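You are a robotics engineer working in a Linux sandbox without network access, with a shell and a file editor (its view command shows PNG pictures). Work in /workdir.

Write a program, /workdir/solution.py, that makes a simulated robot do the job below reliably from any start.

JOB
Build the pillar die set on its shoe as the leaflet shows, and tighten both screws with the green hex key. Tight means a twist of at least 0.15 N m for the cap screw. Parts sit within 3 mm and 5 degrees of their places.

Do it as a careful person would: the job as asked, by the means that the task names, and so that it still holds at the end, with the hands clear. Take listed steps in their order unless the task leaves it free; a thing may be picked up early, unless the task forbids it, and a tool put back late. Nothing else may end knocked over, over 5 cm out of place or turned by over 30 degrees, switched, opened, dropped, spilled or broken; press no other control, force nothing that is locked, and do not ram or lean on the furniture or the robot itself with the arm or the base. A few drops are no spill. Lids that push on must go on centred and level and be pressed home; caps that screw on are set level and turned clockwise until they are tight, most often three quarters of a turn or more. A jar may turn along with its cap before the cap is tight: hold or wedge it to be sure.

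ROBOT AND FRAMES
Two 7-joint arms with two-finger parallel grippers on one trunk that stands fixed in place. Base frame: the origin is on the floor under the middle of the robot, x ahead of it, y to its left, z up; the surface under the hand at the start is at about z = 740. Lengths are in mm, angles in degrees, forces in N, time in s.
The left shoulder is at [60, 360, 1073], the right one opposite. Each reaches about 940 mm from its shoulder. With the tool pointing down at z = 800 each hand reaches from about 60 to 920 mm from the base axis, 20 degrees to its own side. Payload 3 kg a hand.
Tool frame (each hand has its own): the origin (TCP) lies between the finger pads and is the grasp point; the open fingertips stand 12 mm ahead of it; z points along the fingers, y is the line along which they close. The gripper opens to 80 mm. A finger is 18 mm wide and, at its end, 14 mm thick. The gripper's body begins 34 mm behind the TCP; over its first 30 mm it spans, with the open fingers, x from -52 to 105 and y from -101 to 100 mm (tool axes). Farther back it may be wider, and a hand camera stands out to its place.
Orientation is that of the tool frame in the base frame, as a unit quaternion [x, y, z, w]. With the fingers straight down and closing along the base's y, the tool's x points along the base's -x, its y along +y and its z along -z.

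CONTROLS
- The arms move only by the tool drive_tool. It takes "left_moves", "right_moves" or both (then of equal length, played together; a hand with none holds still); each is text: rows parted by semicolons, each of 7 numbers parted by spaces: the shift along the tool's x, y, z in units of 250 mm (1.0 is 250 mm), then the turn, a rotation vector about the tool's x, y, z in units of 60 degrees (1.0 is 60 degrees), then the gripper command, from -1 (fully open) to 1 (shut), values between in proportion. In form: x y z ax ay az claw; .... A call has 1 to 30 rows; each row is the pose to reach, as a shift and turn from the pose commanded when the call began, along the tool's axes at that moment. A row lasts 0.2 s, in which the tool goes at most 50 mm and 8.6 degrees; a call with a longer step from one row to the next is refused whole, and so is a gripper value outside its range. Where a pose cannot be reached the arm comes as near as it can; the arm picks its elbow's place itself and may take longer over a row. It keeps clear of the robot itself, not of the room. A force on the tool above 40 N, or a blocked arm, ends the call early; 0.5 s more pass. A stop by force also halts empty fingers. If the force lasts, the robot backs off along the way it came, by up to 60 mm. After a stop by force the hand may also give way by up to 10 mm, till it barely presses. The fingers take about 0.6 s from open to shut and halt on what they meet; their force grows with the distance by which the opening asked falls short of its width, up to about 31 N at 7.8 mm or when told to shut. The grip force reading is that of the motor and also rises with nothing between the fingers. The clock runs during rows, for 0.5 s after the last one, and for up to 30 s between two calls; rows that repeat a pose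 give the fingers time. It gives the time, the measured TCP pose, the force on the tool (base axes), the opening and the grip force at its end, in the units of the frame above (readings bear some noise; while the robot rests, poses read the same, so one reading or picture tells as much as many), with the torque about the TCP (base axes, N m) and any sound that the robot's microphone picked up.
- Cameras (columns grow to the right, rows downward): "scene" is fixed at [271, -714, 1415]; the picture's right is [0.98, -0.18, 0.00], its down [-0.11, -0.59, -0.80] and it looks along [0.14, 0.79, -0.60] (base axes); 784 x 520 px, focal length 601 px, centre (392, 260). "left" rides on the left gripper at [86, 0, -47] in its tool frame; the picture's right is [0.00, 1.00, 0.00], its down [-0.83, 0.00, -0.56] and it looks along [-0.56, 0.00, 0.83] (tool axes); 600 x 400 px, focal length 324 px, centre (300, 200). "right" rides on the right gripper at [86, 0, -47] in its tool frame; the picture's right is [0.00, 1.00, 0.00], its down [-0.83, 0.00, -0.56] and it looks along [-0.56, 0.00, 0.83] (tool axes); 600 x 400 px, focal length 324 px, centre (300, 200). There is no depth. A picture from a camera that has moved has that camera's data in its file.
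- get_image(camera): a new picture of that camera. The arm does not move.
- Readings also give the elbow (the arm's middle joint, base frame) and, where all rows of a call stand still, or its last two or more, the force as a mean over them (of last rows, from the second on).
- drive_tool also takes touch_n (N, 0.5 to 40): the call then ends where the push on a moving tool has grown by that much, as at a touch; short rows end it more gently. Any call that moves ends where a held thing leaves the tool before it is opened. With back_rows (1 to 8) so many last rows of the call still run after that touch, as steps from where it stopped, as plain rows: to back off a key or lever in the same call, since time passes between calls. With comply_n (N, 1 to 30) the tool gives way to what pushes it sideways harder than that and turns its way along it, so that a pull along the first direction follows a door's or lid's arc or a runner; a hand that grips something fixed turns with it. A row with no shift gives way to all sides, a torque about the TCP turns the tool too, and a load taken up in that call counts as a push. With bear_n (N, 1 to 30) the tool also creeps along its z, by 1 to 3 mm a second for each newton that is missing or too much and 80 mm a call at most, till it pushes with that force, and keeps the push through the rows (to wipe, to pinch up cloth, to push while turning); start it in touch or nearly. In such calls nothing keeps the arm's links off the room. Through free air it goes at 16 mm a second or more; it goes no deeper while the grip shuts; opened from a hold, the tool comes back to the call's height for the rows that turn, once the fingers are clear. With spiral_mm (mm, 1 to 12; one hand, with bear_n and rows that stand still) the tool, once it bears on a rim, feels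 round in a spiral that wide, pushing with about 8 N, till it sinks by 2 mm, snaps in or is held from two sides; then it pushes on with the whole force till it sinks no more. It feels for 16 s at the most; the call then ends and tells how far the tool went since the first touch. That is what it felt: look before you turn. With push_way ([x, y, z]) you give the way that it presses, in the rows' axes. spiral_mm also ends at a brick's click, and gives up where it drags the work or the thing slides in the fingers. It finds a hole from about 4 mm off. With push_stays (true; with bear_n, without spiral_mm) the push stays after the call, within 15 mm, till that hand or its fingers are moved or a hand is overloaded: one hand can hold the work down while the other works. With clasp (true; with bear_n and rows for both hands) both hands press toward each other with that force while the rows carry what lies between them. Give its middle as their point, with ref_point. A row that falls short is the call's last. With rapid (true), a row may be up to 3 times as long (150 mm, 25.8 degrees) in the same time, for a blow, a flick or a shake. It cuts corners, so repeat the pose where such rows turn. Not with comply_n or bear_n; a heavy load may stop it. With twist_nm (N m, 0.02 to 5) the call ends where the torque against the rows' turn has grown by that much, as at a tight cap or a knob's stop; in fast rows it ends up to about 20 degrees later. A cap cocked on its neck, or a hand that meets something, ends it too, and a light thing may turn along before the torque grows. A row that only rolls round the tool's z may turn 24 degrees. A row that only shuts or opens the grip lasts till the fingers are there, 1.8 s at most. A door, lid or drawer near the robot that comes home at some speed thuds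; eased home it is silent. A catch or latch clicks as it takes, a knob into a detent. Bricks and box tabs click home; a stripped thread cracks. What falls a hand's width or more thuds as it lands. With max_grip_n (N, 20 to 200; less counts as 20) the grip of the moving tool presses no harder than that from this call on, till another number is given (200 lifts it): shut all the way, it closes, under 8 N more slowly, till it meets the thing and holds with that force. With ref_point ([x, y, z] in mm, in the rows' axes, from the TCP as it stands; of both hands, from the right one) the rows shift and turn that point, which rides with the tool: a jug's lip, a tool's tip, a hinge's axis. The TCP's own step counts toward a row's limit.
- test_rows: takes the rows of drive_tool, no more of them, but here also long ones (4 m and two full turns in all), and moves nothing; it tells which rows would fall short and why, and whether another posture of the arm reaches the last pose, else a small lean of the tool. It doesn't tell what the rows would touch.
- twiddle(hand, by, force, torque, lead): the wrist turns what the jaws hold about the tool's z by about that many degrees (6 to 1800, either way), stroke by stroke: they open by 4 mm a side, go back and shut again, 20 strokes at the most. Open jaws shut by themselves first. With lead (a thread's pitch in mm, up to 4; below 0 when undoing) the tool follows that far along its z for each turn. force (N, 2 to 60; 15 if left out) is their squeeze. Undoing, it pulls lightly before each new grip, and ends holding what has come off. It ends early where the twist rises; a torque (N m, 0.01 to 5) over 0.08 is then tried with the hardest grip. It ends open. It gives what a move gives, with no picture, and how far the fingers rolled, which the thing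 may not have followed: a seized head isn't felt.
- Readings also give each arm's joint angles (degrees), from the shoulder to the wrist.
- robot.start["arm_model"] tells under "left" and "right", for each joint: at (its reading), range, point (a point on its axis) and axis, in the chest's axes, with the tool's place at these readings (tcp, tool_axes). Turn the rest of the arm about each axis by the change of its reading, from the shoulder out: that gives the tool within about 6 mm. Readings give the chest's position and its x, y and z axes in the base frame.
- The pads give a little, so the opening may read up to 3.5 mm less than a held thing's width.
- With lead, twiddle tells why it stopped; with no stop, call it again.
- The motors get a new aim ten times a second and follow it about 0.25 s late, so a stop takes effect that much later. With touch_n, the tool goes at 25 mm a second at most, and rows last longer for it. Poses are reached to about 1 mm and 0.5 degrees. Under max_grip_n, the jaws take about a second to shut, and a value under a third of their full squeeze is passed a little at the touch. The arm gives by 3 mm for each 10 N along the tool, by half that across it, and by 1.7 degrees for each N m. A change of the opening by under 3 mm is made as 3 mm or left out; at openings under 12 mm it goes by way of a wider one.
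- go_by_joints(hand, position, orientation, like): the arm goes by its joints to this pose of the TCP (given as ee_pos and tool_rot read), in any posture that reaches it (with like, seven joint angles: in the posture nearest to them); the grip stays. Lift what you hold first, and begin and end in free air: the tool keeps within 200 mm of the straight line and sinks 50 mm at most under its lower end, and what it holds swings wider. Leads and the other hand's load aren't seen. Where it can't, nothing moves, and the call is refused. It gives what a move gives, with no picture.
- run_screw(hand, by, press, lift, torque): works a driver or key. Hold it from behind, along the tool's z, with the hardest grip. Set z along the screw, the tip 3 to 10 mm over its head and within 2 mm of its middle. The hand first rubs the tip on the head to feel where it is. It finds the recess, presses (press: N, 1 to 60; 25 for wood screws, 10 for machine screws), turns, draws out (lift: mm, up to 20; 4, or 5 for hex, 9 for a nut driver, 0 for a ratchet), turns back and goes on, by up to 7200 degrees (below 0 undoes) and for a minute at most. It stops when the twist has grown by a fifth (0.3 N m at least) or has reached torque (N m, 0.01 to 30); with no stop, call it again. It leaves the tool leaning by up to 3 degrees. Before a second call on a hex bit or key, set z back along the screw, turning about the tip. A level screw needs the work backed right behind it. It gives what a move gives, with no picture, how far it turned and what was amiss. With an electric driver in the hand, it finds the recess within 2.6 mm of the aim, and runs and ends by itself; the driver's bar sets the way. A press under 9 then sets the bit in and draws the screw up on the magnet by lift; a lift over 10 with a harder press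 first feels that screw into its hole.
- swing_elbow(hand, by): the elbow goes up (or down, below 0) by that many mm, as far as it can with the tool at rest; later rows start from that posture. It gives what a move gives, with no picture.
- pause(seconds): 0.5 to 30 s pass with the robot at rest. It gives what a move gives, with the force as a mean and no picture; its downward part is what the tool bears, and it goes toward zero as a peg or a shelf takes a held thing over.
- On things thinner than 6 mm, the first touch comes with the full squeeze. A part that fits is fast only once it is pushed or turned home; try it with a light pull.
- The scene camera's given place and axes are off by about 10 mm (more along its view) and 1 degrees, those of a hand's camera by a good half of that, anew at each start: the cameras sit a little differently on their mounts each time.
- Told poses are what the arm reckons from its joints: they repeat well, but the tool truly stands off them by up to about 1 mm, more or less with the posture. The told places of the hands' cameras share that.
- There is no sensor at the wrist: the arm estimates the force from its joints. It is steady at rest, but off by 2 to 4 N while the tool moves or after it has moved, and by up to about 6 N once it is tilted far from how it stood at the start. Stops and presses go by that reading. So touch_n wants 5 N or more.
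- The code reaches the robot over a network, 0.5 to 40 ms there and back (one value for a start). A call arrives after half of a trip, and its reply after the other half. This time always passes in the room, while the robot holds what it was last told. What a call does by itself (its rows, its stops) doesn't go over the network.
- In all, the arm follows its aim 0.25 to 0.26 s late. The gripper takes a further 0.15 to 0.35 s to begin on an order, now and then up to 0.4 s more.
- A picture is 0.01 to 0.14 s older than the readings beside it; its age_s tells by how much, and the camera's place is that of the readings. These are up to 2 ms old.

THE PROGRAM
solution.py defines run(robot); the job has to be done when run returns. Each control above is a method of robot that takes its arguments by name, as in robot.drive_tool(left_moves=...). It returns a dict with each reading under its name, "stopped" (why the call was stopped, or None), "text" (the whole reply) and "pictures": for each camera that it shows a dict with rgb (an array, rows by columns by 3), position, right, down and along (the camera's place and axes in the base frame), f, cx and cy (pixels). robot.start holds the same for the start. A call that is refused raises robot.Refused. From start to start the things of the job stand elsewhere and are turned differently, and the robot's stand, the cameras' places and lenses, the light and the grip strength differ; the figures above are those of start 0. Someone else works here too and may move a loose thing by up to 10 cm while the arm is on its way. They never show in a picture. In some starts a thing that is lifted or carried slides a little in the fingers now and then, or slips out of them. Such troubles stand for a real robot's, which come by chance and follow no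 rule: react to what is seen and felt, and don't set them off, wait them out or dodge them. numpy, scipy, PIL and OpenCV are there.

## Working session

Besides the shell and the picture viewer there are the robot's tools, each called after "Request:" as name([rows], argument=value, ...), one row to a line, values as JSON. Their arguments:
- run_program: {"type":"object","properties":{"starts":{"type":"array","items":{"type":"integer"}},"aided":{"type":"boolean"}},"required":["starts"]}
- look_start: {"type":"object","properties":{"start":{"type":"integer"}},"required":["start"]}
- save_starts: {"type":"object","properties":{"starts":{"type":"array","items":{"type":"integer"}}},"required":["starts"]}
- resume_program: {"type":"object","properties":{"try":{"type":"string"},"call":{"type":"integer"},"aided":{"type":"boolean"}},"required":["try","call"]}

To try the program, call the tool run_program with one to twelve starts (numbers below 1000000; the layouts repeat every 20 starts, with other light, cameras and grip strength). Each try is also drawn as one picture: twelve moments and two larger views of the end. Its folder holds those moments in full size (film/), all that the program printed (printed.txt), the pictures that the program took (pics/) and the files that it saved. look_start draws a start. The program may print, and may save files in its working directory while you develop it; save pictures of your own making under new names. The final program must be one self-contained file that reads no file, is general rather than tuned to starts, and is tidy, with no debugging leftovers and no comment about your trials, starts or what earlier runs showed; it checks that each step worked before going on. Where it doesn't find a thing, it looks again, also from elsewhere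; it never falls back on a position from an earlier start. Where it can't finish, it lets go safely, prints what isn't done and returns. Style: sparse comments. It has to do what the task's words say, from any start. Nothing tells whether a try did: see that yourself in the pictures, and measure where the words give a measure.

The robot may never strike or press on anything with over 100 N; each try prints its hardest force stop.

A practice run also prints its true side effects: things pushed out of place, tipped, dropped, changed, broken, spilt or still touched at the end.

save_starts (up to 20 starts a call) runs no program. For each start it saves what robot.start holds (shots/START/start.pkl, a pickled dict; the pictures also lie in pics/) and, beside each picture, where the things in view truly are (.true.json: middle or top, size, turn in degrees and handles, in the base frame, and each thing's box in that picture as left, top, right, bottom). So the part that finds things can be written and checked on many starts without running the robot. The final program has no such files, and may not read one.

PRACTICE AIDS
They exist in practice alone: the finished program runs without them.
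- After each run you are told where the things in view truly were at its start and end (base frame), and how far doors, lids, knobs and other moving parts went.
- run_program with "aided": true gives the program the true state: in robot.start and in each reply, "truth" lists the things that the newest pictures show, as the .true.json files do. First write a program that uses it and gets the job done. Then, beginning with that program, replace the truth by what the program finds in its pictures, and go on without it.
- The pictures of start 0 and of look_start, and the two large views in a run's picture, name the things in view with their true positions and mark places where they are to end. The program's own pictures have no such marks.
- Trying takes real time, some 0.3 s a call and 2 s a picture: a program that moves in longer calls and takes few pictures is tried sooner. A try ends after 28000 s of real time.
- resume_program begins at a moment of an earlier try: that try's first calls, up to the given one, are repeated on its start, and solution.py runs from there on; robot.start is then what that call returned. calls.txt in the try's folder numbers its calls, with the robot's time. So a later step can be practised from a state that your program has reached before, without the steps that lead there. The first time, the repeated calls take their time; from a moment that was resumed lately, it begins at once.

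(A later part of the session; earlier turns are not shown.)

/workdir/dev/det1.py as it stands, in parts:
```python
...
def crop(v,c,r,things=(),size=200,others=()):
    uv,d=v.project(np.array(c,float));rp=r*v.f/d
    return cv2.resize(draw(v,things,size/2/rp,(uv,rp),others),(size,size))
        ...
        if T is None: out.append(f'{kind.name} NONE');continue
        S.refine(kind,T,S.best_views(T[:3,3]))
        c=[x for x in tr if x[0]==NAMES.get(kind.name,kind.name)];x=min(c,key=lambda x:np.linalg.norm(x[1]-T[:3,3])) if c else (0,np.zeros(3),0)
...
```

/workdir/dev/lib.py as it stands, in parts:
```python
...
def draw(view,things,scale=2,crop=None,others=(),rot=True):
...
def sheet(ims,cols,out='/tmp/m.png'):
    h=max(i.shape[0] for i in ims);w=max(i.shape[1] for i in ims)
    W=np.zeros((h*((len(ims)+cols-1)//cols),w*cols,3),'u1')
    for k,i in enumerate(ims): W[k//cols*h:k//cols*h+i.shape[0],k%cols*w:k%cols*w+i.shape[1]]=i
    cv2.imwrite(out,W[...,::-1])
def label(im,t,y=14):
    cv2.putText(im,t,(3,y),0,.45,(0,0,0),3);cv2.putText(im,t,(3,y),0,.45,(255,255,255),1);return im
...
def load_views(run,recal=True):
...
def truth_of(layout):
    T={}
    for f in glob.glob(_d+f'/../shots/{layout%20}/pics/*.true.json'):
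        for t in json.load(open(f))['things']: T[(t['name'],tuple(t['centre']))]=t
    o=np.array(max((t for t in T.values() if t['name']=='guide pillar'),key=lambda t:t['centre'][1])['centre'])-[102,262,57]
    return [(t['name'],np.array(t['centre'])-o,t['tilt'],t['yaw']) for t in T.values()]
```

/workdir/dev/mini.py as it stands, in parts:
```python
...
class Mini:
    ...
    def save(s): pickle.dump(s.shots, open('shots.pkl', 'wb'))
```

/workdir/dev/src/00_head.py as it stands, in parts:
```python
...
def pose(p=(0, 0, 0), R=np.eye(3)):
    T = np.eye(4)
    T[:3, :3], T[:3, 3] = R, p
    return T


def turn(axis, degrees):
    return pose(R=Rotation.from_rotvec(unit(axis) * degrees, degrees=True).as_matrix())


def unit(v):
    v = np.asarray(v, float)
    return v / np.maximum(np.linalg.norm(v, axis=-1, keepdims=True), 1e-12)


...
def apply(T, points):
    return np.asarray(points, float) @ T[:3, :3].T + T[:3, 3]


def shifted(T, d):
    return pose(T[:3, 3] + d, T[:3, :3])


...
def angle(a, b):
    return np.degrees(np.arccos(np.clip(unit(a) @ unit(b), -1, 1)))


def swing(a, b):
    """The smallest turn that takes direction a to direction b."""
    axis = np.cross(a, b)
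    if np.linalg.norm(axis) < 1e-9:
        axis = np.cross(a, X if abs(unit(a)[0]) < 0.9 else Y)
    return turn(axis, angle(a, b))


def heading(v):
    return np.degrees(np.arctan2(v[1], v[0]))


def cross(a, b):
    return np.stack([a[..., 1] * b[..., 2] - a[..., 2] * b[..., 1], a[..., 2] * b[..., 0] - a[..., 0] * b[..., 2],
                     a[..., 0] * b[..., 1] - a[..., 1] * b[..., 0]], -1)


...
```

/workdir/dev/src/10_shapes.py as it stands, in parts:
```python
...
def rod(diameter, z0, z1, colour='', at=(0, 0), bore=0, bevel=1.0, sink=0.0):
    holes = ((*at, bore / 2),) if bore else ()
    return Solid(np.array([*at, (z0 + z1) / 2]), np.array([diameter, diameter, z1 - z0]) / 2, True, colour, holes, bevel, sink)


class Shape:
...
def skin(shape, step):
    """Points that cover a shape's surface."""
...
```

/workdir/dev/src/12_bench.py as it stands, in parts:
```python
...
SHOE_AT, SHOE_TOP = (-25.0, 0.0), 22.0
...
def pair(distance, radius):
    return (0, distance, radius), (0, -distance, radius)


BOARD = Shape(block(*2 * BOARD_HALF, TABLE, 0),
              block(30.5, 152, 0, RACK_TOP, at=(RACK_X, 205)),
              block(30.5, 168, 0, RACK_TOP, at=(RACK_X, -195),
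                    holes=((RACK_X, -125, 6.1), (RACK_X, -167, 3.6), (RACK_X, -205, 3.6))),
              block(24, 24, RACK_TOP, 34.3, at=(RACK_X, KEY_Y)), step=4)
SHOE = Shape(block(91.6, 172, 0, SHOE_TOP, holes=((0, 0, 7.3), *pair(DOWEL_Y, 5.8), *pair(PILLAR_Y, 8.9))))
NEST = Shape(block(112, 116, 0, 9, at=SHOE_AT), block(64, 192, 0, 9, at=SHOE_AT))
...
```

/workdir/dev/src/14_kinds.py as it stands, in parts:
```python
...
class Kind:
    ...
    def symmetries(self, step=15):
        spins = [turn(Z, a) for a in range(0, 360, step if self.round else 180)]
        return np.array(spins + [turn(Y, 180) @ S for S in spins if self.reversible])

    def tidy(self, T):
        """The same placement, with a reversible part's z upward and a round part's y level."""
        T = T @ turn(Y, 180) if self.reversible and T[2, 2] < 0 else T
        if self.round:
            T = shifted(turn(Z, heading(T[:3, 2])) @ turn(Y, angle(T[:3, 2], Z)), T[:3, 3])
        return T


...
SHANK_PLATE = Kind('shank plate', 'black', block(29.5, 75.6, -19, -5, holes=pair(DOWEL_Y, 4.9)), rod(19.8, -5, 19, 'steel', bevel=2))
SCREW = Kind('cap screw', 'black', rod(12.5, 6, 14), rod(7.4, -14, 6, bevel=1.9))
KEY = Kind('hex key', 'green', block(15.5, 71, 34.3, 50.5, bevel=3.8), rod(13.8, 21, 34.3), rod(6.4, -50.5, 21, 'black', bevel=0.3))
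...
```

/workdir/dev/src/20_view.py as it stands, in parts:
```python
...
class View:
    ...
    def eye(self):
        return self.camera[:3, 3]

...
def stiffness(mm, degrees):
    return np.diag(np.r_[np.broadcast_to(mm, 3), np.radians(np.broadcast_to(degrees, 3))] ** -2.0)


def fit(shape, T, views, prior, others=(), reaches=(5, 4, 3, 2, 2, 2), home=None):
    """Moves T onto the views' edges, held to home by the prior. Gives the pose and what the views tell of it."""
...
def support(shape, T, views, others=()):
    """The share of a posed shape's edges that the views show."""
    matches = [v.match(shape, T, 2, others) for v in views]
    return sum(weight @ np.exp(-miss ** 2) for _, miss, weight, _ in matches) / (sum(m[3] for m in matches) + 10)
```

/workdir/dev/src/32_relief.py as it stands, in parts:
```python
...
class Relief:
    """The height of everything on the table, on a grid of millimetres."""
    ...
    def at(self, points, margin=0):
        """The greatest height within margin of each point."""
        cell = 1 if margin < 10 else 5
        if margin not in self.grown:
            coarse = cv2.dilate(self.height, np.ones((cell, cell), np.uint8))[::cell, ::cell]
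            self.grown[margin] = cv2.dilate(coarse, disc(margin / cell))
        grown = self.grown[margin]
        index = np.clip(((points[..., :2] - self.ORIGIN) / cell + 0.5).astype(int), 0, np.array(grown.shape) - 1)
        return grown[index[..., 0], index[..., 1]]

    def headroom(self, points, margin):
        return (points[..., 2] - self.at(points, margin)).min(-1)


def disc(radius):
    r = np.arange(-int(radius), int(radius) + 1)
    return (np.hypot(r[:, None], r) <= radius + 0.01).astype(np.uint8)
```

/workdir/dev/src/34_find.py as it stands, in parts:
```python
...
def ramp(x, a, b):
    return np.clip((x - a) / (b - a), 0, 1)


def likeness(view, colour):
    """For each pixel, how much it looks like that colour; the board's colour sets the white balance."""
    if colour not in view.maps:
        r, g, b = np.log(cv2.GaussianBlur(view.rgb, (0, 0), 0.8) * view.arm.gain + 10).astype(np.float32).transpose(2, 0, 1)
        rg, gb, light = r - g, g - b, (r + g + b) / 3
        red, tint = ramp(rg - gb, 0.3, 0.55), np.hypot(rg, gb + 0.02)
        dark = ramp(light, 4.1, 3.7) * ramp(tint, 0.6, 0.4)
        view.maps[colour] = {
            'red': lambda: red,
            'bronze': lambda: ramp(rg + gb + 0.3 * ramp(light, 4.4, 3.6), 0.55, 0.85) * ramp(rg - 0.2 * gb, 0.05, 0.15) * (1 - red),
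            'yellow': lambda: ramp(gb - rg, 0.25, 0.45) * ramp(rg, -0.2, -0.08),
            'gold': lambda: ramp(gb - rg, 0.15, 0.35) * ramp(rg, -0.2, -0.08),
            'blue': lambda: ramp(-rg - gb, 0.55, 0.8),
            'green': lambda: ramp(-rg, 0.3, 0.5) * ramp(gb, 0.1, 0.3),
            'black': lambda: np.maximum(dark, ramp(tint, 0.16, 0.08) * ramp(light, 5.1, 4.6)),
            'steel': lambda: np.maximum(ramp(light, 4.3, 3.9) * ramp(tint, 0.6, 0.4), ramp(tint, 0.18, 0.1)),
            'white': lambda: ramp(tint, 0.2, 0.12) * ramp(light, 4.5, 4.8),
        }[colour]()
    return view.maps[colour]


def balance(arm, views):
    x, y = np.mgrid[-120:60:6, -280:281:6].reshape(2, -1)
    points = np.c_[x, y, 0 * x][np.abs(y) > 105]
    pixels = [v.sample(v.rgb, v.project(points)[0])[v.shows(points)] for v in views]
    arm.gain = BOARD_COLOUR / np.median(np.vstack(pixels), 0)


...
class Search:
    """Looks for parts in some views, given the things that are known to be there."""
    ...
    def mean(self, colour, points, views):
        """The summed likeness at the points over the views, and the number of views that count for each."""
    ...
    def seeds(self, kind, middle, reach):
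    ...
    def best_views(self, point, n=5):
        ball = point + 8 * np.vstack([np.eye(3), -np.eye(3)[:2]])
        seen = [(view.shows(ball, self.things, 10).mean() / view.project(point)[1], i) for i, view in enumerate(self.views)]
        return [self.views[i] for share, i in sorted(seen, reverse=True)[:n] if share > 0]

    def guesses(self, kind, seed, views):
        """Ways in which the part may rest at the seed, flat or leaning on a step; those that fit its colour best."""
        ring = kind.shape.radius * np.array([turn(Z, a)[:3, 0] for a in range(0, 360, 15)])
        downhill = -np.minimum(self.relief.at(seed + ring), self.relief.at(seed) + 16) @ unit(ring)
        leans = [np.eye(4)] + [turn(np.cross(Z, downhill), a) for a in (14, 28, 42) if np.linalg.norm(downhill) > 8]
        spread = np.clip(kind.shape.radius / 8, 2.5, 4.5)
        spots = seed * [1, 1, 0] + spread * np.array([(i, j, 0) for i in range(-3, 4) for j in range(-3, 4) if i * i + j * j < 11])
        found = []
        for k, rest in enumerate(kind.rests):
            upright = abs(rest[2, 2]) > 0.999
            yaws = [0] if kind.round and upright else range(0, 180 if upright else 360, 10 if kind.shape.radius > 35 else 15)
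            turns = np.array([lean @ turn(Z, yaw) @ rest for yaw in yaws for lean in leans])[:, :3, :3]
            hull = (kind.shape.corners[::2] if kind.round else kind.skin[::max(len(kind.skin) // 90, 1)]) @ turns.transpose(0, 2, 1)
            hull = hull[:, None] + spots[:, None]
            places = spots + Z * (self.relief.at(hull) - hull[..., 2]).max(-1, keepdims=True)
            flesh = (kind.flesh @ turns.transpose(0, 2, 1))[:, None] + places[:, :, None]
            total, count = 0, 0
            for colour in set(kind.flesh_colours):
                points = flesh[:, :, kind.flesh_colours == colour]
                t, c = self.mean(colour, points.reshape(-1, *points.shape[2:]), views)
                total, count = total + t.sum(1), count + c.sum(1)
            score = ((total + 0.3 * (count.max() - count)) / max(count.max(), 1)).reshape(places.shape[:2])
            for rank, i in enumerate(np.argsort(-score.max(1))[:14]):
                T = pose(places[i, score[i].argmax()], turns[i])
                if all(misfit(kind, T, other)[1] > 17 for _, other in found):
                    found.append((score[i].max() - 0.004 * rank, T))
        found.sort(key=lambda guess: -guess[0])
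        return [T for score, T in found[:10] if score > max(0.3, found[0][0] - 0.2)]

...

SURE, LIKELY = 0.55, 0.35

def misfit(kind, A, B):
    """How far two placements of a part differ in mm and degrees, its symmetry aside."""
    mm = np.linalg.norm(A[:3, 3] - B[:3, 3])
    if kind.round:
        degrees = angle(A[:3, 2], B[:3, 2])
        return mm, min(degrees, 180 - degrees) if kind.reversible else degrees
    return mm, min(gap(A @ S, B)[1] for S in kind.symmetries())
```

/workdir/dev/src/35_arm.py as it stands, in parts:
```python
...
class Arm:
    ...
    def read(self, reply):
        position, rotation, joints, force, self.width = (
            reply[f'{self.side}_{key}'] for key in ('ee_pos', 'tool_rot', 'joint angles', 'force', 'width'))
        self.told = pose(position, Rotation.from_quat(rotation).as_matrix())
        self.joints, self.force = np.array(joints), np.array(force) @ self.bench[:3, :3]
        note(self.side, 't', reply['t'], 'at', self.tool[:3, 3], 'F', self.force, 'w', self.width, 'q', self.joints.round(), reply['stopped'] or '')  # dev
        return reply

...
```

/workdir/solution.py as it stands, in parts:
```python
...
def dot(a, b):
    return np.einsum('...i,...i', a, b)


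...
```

View /tmp/m.png

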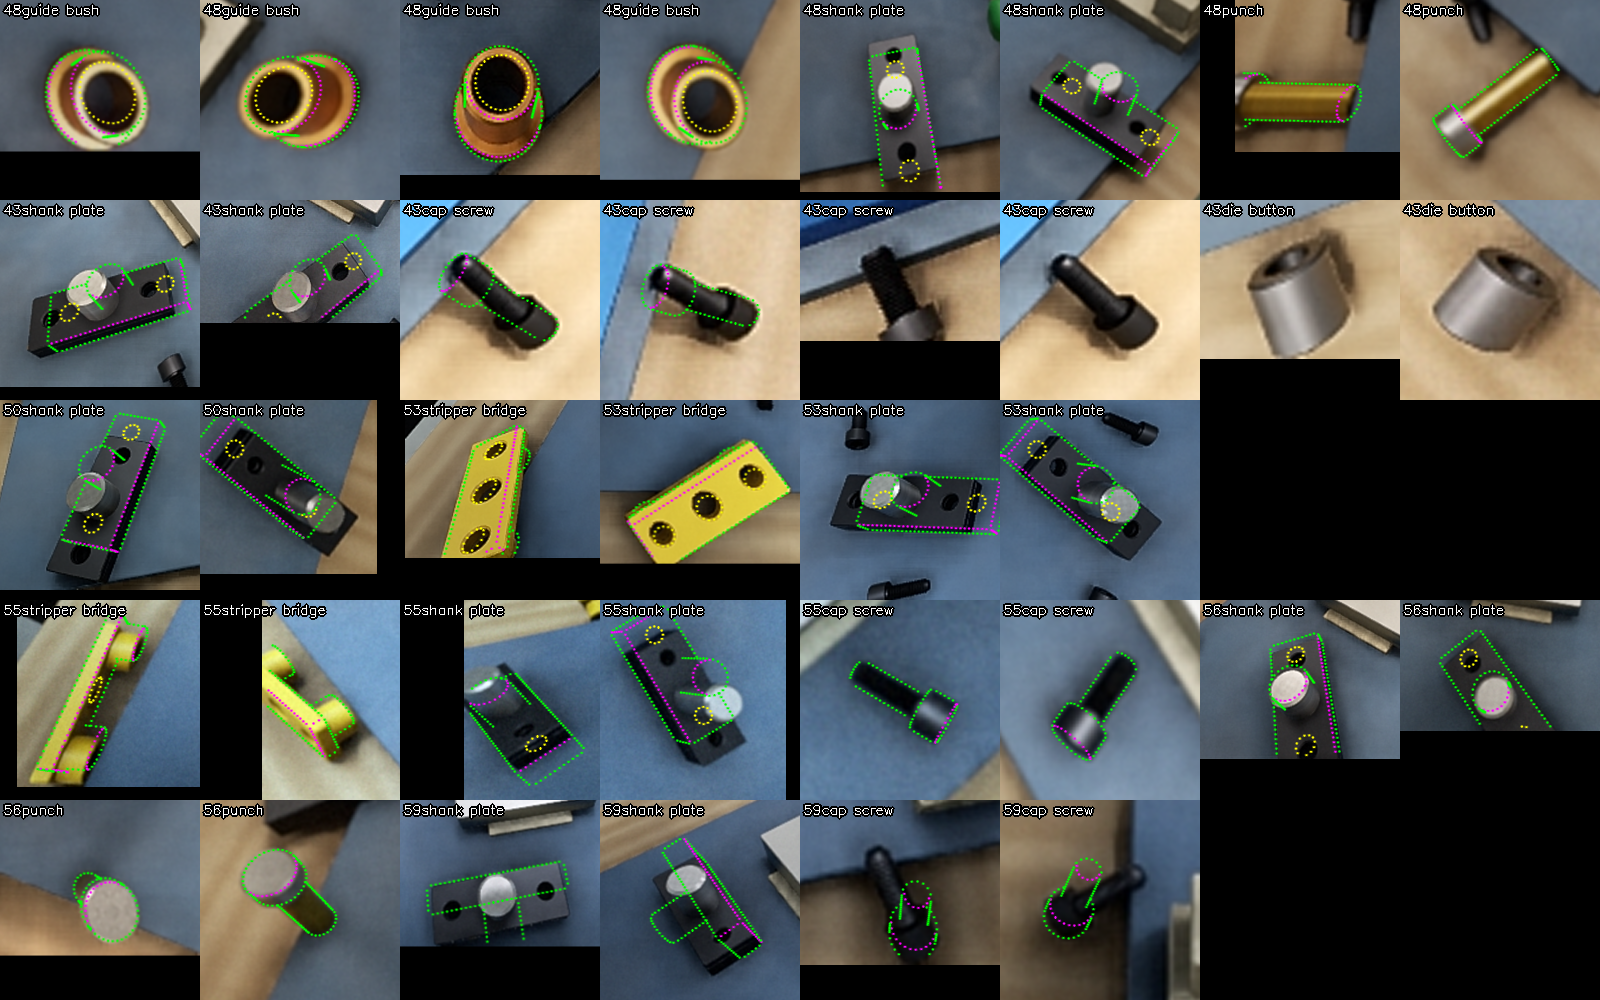

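```bash
cd /workdir/dev; python3 - <<'E'
p='src/34_find.py';s=open(p).read()
a=s.index('    def guesses');b=s.index('SURE, LIKELY =')
s=s[:a]+'''    def coloured(self, kind, flesh, views):
        """The likeness and the weight of the views, summed over each set of a part's inner points."""
        sums = [self.mean(colour, flesh[..., kind.flesh_colours == colour, :], views) for colour in set(kind.flesh_colours)]
        return sum(total.sum(-1) for total, _ in sums), sum(count.sum(-1) for _, count in sums)

    def lay(self, kind, turns, spots, views):
        """Lowers the part, in each of the turns, onto each of its spots; gives the best pose of each turn and its score."""
        hull = (kind.skin[::max(len(kind.skin) // 70, 1)] @ turns.transpose(0, 2, 1))[:, None] + spots[:, :, None]
        places = spots + Z * (self.relief.at(hull) - hull[..., 2]).max(-1, keepdims=True)
        total, count = self.coloured(kind, (kind.flesh @ turns.transpose(0, 2, 1))[:, None] + places[:, :, None], views)
        score = (total + 0.3 * (count.max() - count)) / max(count.max(), 1)
        return places[np.arange(len(turns)), score.argmax(1)], score.max(1)

    def guesses(self, kind, seed, views):
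        """Ways in which the part may rest at the seed, flat or leaning on a step; those that fit its colours best."""
        ring = kind.shape.radius * np.array([turn(Z, a)[:3, 0] for a in range(0, 360, 15)])
        downhill = -np.minimum(self.relief.at(seed + ring), self.relief.at(seed) + 16) @ unit(ring)
        leans = [np.eye(4)] + [turn(np.cross(Z, downhill), a) for a in (14, 28, 42) if np.linalg.norm(downhill) > 8]
        turns = []
        for rest in kind.rests:
            upright = abs(rest[2, 2]) > 0.999
            yaws = [0] if kind.round and upright else range(0, 180 if upright else 360, 10 if kind.shape.radius > 35 else 15)
            turns += [(lean @ turn(Z, yaw) @ rest)[:3, :3] for yaw in yaws for lean in leans]
        turns = np.array(turns)
        grid = np.array([(i, j, 0) for i in range(-2, 3) for j in range(-2, 3) if i * i + j * j < 6])
        places, spread = np.tile(seed, (len(turns), 1)), max(kind.shape.radius / 4.5, 4.5)
        for kept in (150, 100, 60):
            places, score = self.lay(kind, turns, places[:, None] + spread * grid, views[:4])
            order = np.argsort(-score)[:kept]
            turns, places, score, spread = turns[order], places[order], score[order], spread / 2.5
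        found = []
        for R, place in zip(turns[score > max(0.3, score[0] - 0.22)], places):
            if len(found) < 14 and all(misfit(kind, pose(place, R), other)[1] > 20 for other in found):
                found.append(pose(place, R))
        return found

    def near(self, T):
        return [(BOARD, np.eye(4))] + [(shape, place) for shape, place in self.things
                                       if np.linalg.norm(place[:3, 3] - T[:3, 3]) < shape.radius + 160]

    def merit(self, kind, T, views):
        total, count = self.coloured(kind, apply(T, kind.flesh), views)
        afloat = abs(self.relief.headroom(apply(T, kind.skin), 0))
        self.last = (support(kind.shape, T, views, self.near(T)), total / (count + 8), afloat)  # dev
        return support(kind.shape, T, views, self.near(T)) * ramp(total / (count + 8), 0.1, 0.6) * ramp(afloat, 16, 3)

    def refine(self, kind, T, views, reaches=(6, 5, 4, 3)):
        T = kind.tidy(fit(kind.shape, T, views, stiffness(5, 12), self.near(T), reaches)[0])
        return self.merit(kind, T, views), T

    def polish(self, kind, T, views):
        """Fits again from slightly different poses, and lays the part flat where it seems to lie so."""
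        best = self.refine(kind, T, views, (3, 3, 2, 2))
        for _ in range(4):
            T = best[1]
            along = T[:3, 2 if kind.round else 1]
            starts = [T, shifted(T, 3 * along), shifted(T, -3 * along), self.levelled(kind, T, 25)]
            again = max((self.refine(kind, start, views, (4, 3, 3, 2, 2)) for start in starts), key=first)
            best, gain = max(best, again, key=first), again[0] - best[0]
            if gain < 0.02:
                break
        T = self.levelled(kind, best[1], 7)
        T = fit(kind.shape, T, views, stiffness([3, 3, 0.05], [0.05, 0.05, 8]), self.near(T), (3, 2, 2))[0]
        return max(best, (self.merit(kind, T, views) * 1.1, kind.tidy(T)), key=first)

    def levelled(self, kind, T, within):
        downs = [S[:3, :3] @ -rest[2, :3] for rest in kind.rests for S in kind.symmetries()]
        down = max((T[:3, :3] @ down for down in downs), key=lambda down: -down[2])
        if angle(down, -Z) > within:
            return T
        T = pose(T[:3, 3], swing(down, -Z)[:3, :3] @ T[:3, :3])
        return shifted(T, -Z * self.relief.headroom(apply(T, kind.skin), 0))

    def find(self, kind, middle=(0, 0), reach=(270, 420), hints=()):
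        """The best pose for a part of that kind near the middle, and before it its merit, from 0 to 1."""
        best = 0, None
        for seed in [*hints, *self.seeds(kind, middle, reach)[:8]]:
            views = self.best_views(seed[:3, 3] if seed.ndim == 2 else seed)
            if views and best[0] < SURE:
                guesses = [seed] if seed.ndim == 2 else self.guesses(kind, seed, views)
                rough = sorted((self.refine(kind, T, views[:4]) for T in guesses), key=first, reverse=True)
                best = max([best] + [self.polish(kind, T, views) for merit, T in rough[:3] if merit > max(0.22, 0.75 * rough[0][0])],
                           key=first)
        return best


def first(pair):
    return pair[0]


'''+s[b:]
s=s.replace("SURE, LIKELY = 0.55, 0.35","SURE, LIKELY = 0.6, 0.47")
s=s.replace("ramp(tint, 0.18, 0.1)),","ramp(np.hypot(0.6 * rg - 0.02, gb), 0.17, 0.1)),")
open(p,'w').write(s)
p='src/14_kinds.py';s=open(p).read()
s=s.replace("rod(12.5, 6, 14), rod(7.4,","rod(12.7, 6, 14), rod(7.2,").replace("[:64]","[:48]")
open(p,'w').write(s)
E
sed -i 's/        S.refine(kind,T,S.best_views(T\[:3,3\]))/        S.merit(kind,T,S.best_views(T[:3,3]))/' det1.py
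cat > stack.py <<'E'
from PIL import Image;import os,sys
ims=[Image.open(f) for f in sys.argv[1:] if os.path.exists(f)]
W=Image.new('RGB',(max([i.width for i in ims]+[1]),sum(i.height for i in ims)+1));y=0
for i in ims: W.paste(i,(0,y));y+=i.height
W.save('/tmp/m.png')
E
export OMP_NUM_THREADS=1; rm -f /tmp/m[0-9]*.png; (python3 det1.py 48 43 50 53 40 & python3 det1.py 55 56 59 41 46; wait) > /tmp/o.txt; tr '|' '\n' </tmp/o.txt| grep -E '\*\*|NONE| 0\.[0-5].\('; head -2 /tmp/o.txt; python3 stack.py /tmp/m48.png /tmp/m55.png
```

```text
 punch 0.55(0.50 0.70 0) e1.7 T85/85 2s 
 **p screw 0.42(0.37 0.67 1) e13.3 T175/84 4s 
 **k plate 0.33(0.30 0.78 2) e7.5 T99/0 8s 
 **p screw 0.45(0.41 0.62 0) e96.5 T45/116 9s 
 **k plate 0.36(0.32 0.88 0) e15.1 T0/0 7s 
 **k plate 0.38(0.35 0.86 0) e14.6 T0/0 8s 
 k plate 0.31(0.29 0.83 0) e0.2 T0/0 8s 
55 p plate 0.82(0.75 0.79 0) e0.2 T0/0 2s | spring 0.81(0.74 0.97 0) e0.4 T0/0 1s | spring 0.84(0.76 0.96 0) e0.3 T0/0 0s |  bridge 0.65(0.59 0.95 0) e0.5 T69/69 1s | de bush 0.73(0.67 0.78 0) e0.4 T0/0 1s | de bush 0.73(0.64 0.72 0) e0.2 T0/0 1s | k plate 0.75(0.68 0.78 0) e0.3 T0/0 2s | e plate 0.67(0.61 0.94 0) e0.5 T14/14 1s | punch 0.69(0.63 0.65 0) e0.6 T0/0 1s | p screw 0.72(0.66 0.91 0) e0.7 T82/81 1s | p screw 0.72(0.65 0.87 0) e0.8 T82/81 1s |  button 0.76(0.69 0.92 0) e0.2 T0/0 1s
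48 p plate 0.91(0.82 0.97 0) e0.2 T0/0 1s | spring 0.82(0.74 0.97 0) e0.4 T0/0 1s | spring 0.85(0.78 0.96 0) e0.5 T0/0 1s |  bridge 0.93(0.84 0.97 0) e0.6 T13/13 1s | de bush 0.76(0.69 0.78 0) e0.2 T0/0 1s | de bush 0.80(0.72 0.70 0) e0.3 T0/0 1s | k plate 0.75(0.68 0.83 0) e0.3 T0/0 5s | e plate 0.80(0.73 0.93 0) e0.5 T0/0 1s | punch 0.55(0.50 0.70 0) e1.7 T85/85 2s | p screw 0.77(0.73 0.84 0) e0.5 T82/81 1s | p screw 0.73(0.67 0.93 0) e0.9 T42/43 1s |  button 0.80(0.71 0.95 0) e0.1 T0/0 1s
```

View /tmp/m.png

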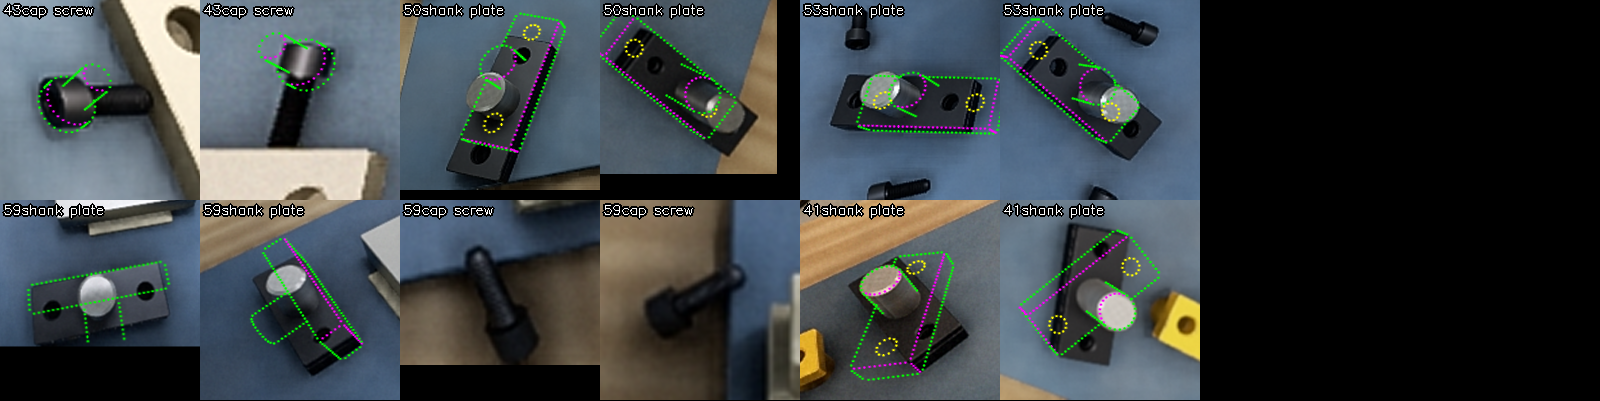

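```bash
cd /workdir/dev; cat > det2.py <<'E'
from det1 import *
ims=[]
for run,name,kind,k in (('50','shank plate',SHANK_PLATE,0),('59','shank plate',SHANK_PLATE,0),('59','cap screw',SCREW,1),('43','cap screw',SCREW,1)):
    vs=load_views('009_start'+run)[1:];tr=truth_of(int(run))
    for side in('left','right'):
        L=[v for v in vs if v.arm.side==side];balance(L[0].arm,L)
    things=[(SHOE,pose((*SHOE_AT,0))),(NEST,np.eye(4)),(Shape(*BOARD.solids[1:]),np.eye(4))]
    S=Search(vs,things,Relief(things+[(BOARD,np.eye(4))]))
    x=sorted([t for t in tr if t[0]==name],key=lambda t:-t[1][1])[k]
    seeds=S.seeds(kind,(0,0),(270,420));d=[np.linalg.norm((s-x[1])[:2]) for s in seeds];i=np.argmin(d);print(run,x,'seed',i,len(seeds),d[i])
    V=S.best_views(seeds[i]);G=S.guesses(kind,seeds[i],V)
    for T in G[:6]:
        t,c=S.coloured(kind,apply(T,kind.flesh),V[:4]);print('  ',T[:3,3]-x[1],round(angle(T[:3,2],Z)),round(heading(T[:3,1])),'%.2f %.0f'%(t/c,c),'%.2f'%S.refine(kind,T,V[:4])[0])
    for v in V[:4]:
        ims.append(crop(v,x[1],kind.shape.radius+12,[(kind.shape,G[0])]));keep=v.rgb
        v.rgb=np.dstack([likeness(v,'black'),likeness(v,'steel'),1-S.open[v]])*255;ims.append(crop(v,x[1],kind.shape.radius+12));v.rgb=keep
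sheet(ims,8)
E
python3 det2.py
```

```text
50 ('shank plate', array([ -61., -250.,   19.]), 0, -109.0) seed 0 19 13.601470508735444
   [ 5.59 15.39 -0.  ] 0 -110 0.95 192 0.33
   [ 2.41 26.94 -0.03] 139 -100 0.87 202 0.21
   [10.37 13.    0.  ] 0 -140 0.88 193 0.16
   [ 0.02 28.13 -0.03] 139 -80 0.84 203 0.19
   [0.02 5.43 0.  ] 0 90 0.87 187 0.24
   [-1.58  3.04 -0.03] 139 70 0.87 184 0.25
59 ('shank plate', array([ -51., -135.,   19.]), 0, -179.0) seed 0 14 15.0
   [12.61 -2.39 -0.  ] 0 170 0.90 229 0.21
   [14.2  -1.59  0.  ] 0 -170 0.87 230 0.20
   [11.02  0.   18.8 ] 90 180 0.81 247 0.25
   [22.17  4.38 -0.03] 139 -160 0.83 239 0.18
   [12.61 -2.39 18.8 ] 90 -160 0.79 247 0.18
   [13.01 -5.58  5.47] 28 170 0.81 235 0.17
59 ('cap screw', array([  77., -299.,   -1.]), 116, -71.0) seed 1 47 8.06225774829855
   [ 3.28 -7.   -5.52] 82 -165 0.90 171 0.15
   [ 2.2  -5.2  -0.89] 82 -135 0.85 181 0.35
   [ 1.48 -5.2   3.  ] 180 90 0.83 181 0.40
   [ 0.58 -7.   -5.52] 82 165 0.84 169 0.16
   [ 8.5  -1.78 -5.52] 82 -60 0.81 178 0.21
   [4.9  3.8  0.19] 82 -90 0.79 180 0.27
43 ('cap screw', array([  73., -137.,    6.]), 84, -15.0) seed 1 49 4.123105625617661
   [-1.48 -1.   -0.52] 82 -105 0.88 210 0.24
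   [-4.    1.7  -0.52] 82 75 0.85 211 0.10
   [-4.   -2.08 -0.52] 82 105 0.82 212 0.18
   [-1.48 -1.   -0.52] 82 -75 0.73 213 0.25
   [-7.78 -0.28  8.  ] 180 90 0.69 220 0.33
   [-0.58 -4.42 -0.52] 82 -135 0.64 216 0.13
```

View /tmp/m.png

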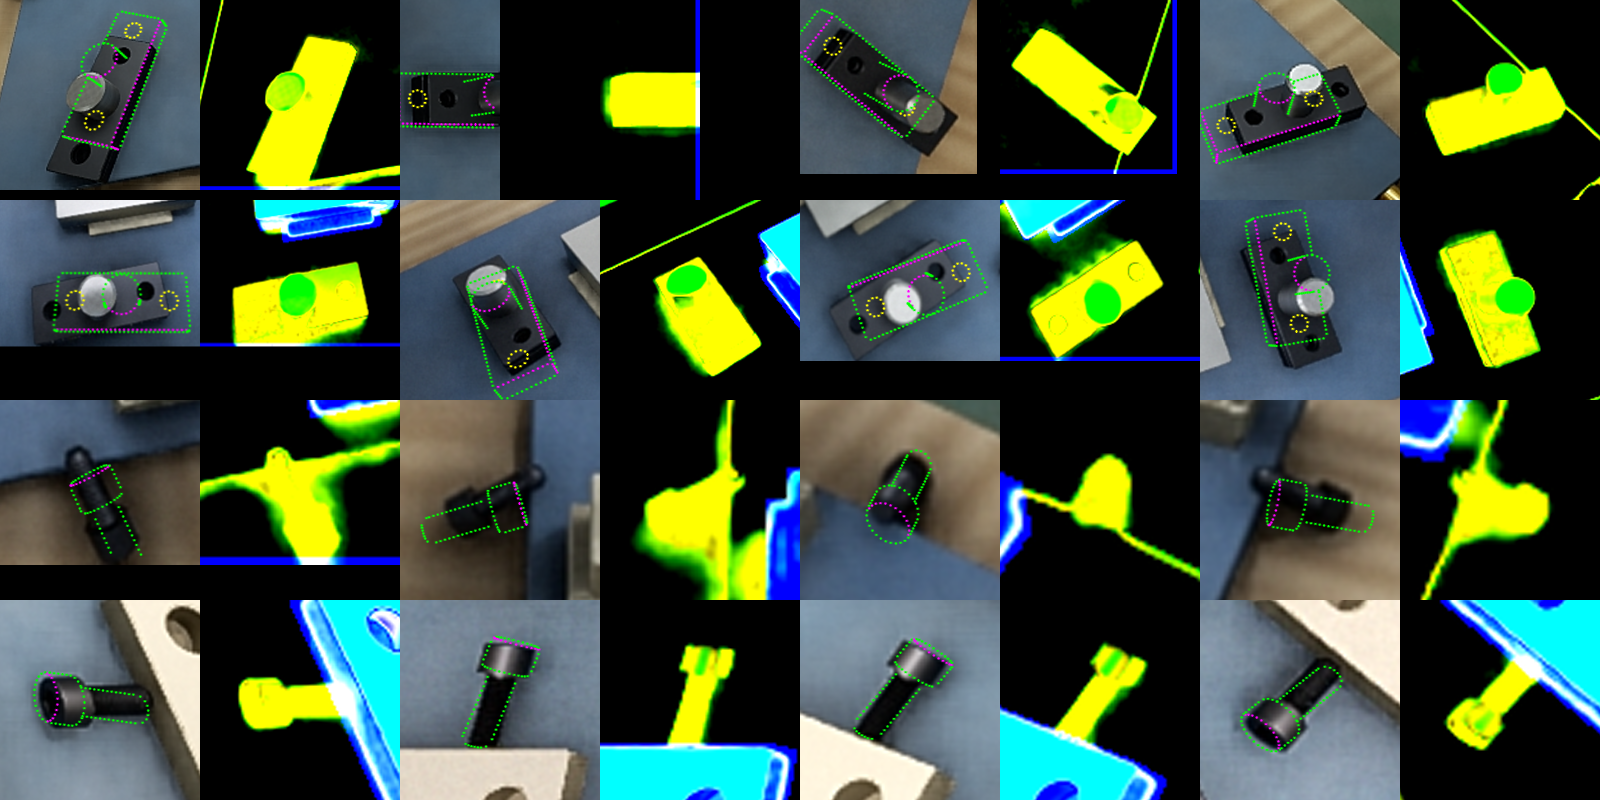

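```bash
cd /workdir/dev; python3 - <<'E'
p='src/34_find.py';s=open(p).read()
s=s.replace("score = (total + 0.3 * (count.max() - count)) / max(count.max(), 1)","doubt = 0.15 * count.max() + 1\n        score = (total + 0.4 * doubt) / (count + doubt)")
s=s.replace("(self.relief.at(hull) - hull[..., 2])","(self.relief.at(hull, -2) - hull[..., 2])")
s=s.replace("afloat = abs(self.relief.headroom(apply(T, kind.skin), 0))","afloat = max(self.relief.headroom(apply(T, kind.skin), 2), -self.relief.headroom(apply(T, kind.skin), -3))")
s=s.replace("return shifted(T, -Z * self.relief.headroom(apply(T, kind.skin), 0))","return shifted(T, -Z * self.relief.headroom(apply(T, kind.skin), -3))")
s=s.replace("dark = ramp(light, 4.1, 3.7) * ramp(tint, 0.6, 0.4)","dark = np.maximum(ramp(light, 4.1, 3.7) * ramp(tint, 0.3, 0.18), ramp(light, 3.5, 3.2) * ramp(tint, 0.6, 0.4))")
s=s.replace("np.maximum(ramp(light, 4.3, 3.9) * ramp(tint, 0.6, 0.4), ramp(np.hypot","np.maximum(ramp(light, 4.3, 3.9) * ramp(tint + 0.3 * gb, 0.45, 0.3), ramp(np.hypot")
s=s.replace("all(misfit(kind, pose(place, R), other)[1] > 20 for other in found)","all(np.dot(misfit(kind, pose(place, R), other), (2, 1)) > 22 for other in found)")
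open(p,'w').write(s)
p='src/32_relief.py';s=open(p).read()
s=s.replace('"""The greatest height within margin of each point."""','"""The greatest height within margin of each point; the least for a margin below 0."""')
s=s.replace("self.grown[margin] = cv2.dilate(coarse, disc(margin / cell))","self.grown[margin] = (cv2.dilate if margin > 0 else cv2.erode)(coarse, disc(abs(margin) / cell))")
open(p,'w').write(s)
p='src/14_kinds.py';s=open(p).read()
s=s.replace("""        chosen = np.flatnonzero(inside.min(0) < -0.7)[:48]
""","""        apart, chosen = np.where(inside.min(0) < -1, np.inf, 0), []
        for _ in range(48):
            chosen.append(apart.argmax())
            apart = np.minimum(apart, np.linalg.norm(points - points[chosen[-1]], axis=1))
""")
open(p,'w').write(s)
E
export OMP_NUM_THREADS=1; rm -f /tmp/m[0-9]*.png; (python3 det1.py 48 43 50 53 40 & python3 det1.py 55 56 59 41 46; wait) > /tmp/o.txt; tr '|' '\n' </tmp/o.txt| grep -E '\*\*|NONE| 0\.[0-5].\(';  python3 stack.py /tmp/m48.png /tmp/m55.png;  tr '|' '\n' </tmp/o.txt| awk '{print $NF}' | sort | uniq -c
```

```text
 punch 0.56(0.51 0.70 0) e1.6 T85/85 3s 
 **p screw 0.46(0.42 0.65 3) e11.3 T73/116 6s 
      1 0s
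     85 1s
     22 2s
      7 3s
      1 4s
      2 5s
      2 6s
```

```bash
cd /workdir/dev; sed -i 's/ring = kind.shape.radius \* np/ring = (kind.shape.radius + 10) * np/' src/34_find.py; python3 det1.py 59 | cut -d'|' -f10,11; python3 - <<'E'
from det1 import *
ims=[]
for run in('40','41','43','46','48','50','53','55','56','59'):
    vs=load_views('009_start'+run)
    for side in('left','right'):
        L=[v for v in vs[1:] if v.arm.side==side];balance(L[0].arm,L)
    things=[(SHOE,pose((*SHOE_AT,0))),(Shape(*BOARD.solids[1:]),np.eye(4))]
    S=Search(vs,things,Relief(things))
    x,y=np.mgrid[500:60:-2.5,400:-400:-2.5];P=np.stack([x,y,0*x-12],-1)
    t,c=S.mean('white',P,vs);im=np.dstack([t/(c+.01)]*2+[np.clip(c/8,0,1)])*255
    im=im.astype('u1');im[148]=255
    ims.append(label(im,run))
    if run in('40','41','43','46','48'):ims.append(cv2.resize(draw(vs[0],[],1),(320,213)))
sheet(ims,5)
E
```

```text
 p screw 0.71(0.65 0.86 1) e0.5 T117/116 1s | p screw 0.84(0.77 0.86 0) e1.0 T82/81 1s 
```

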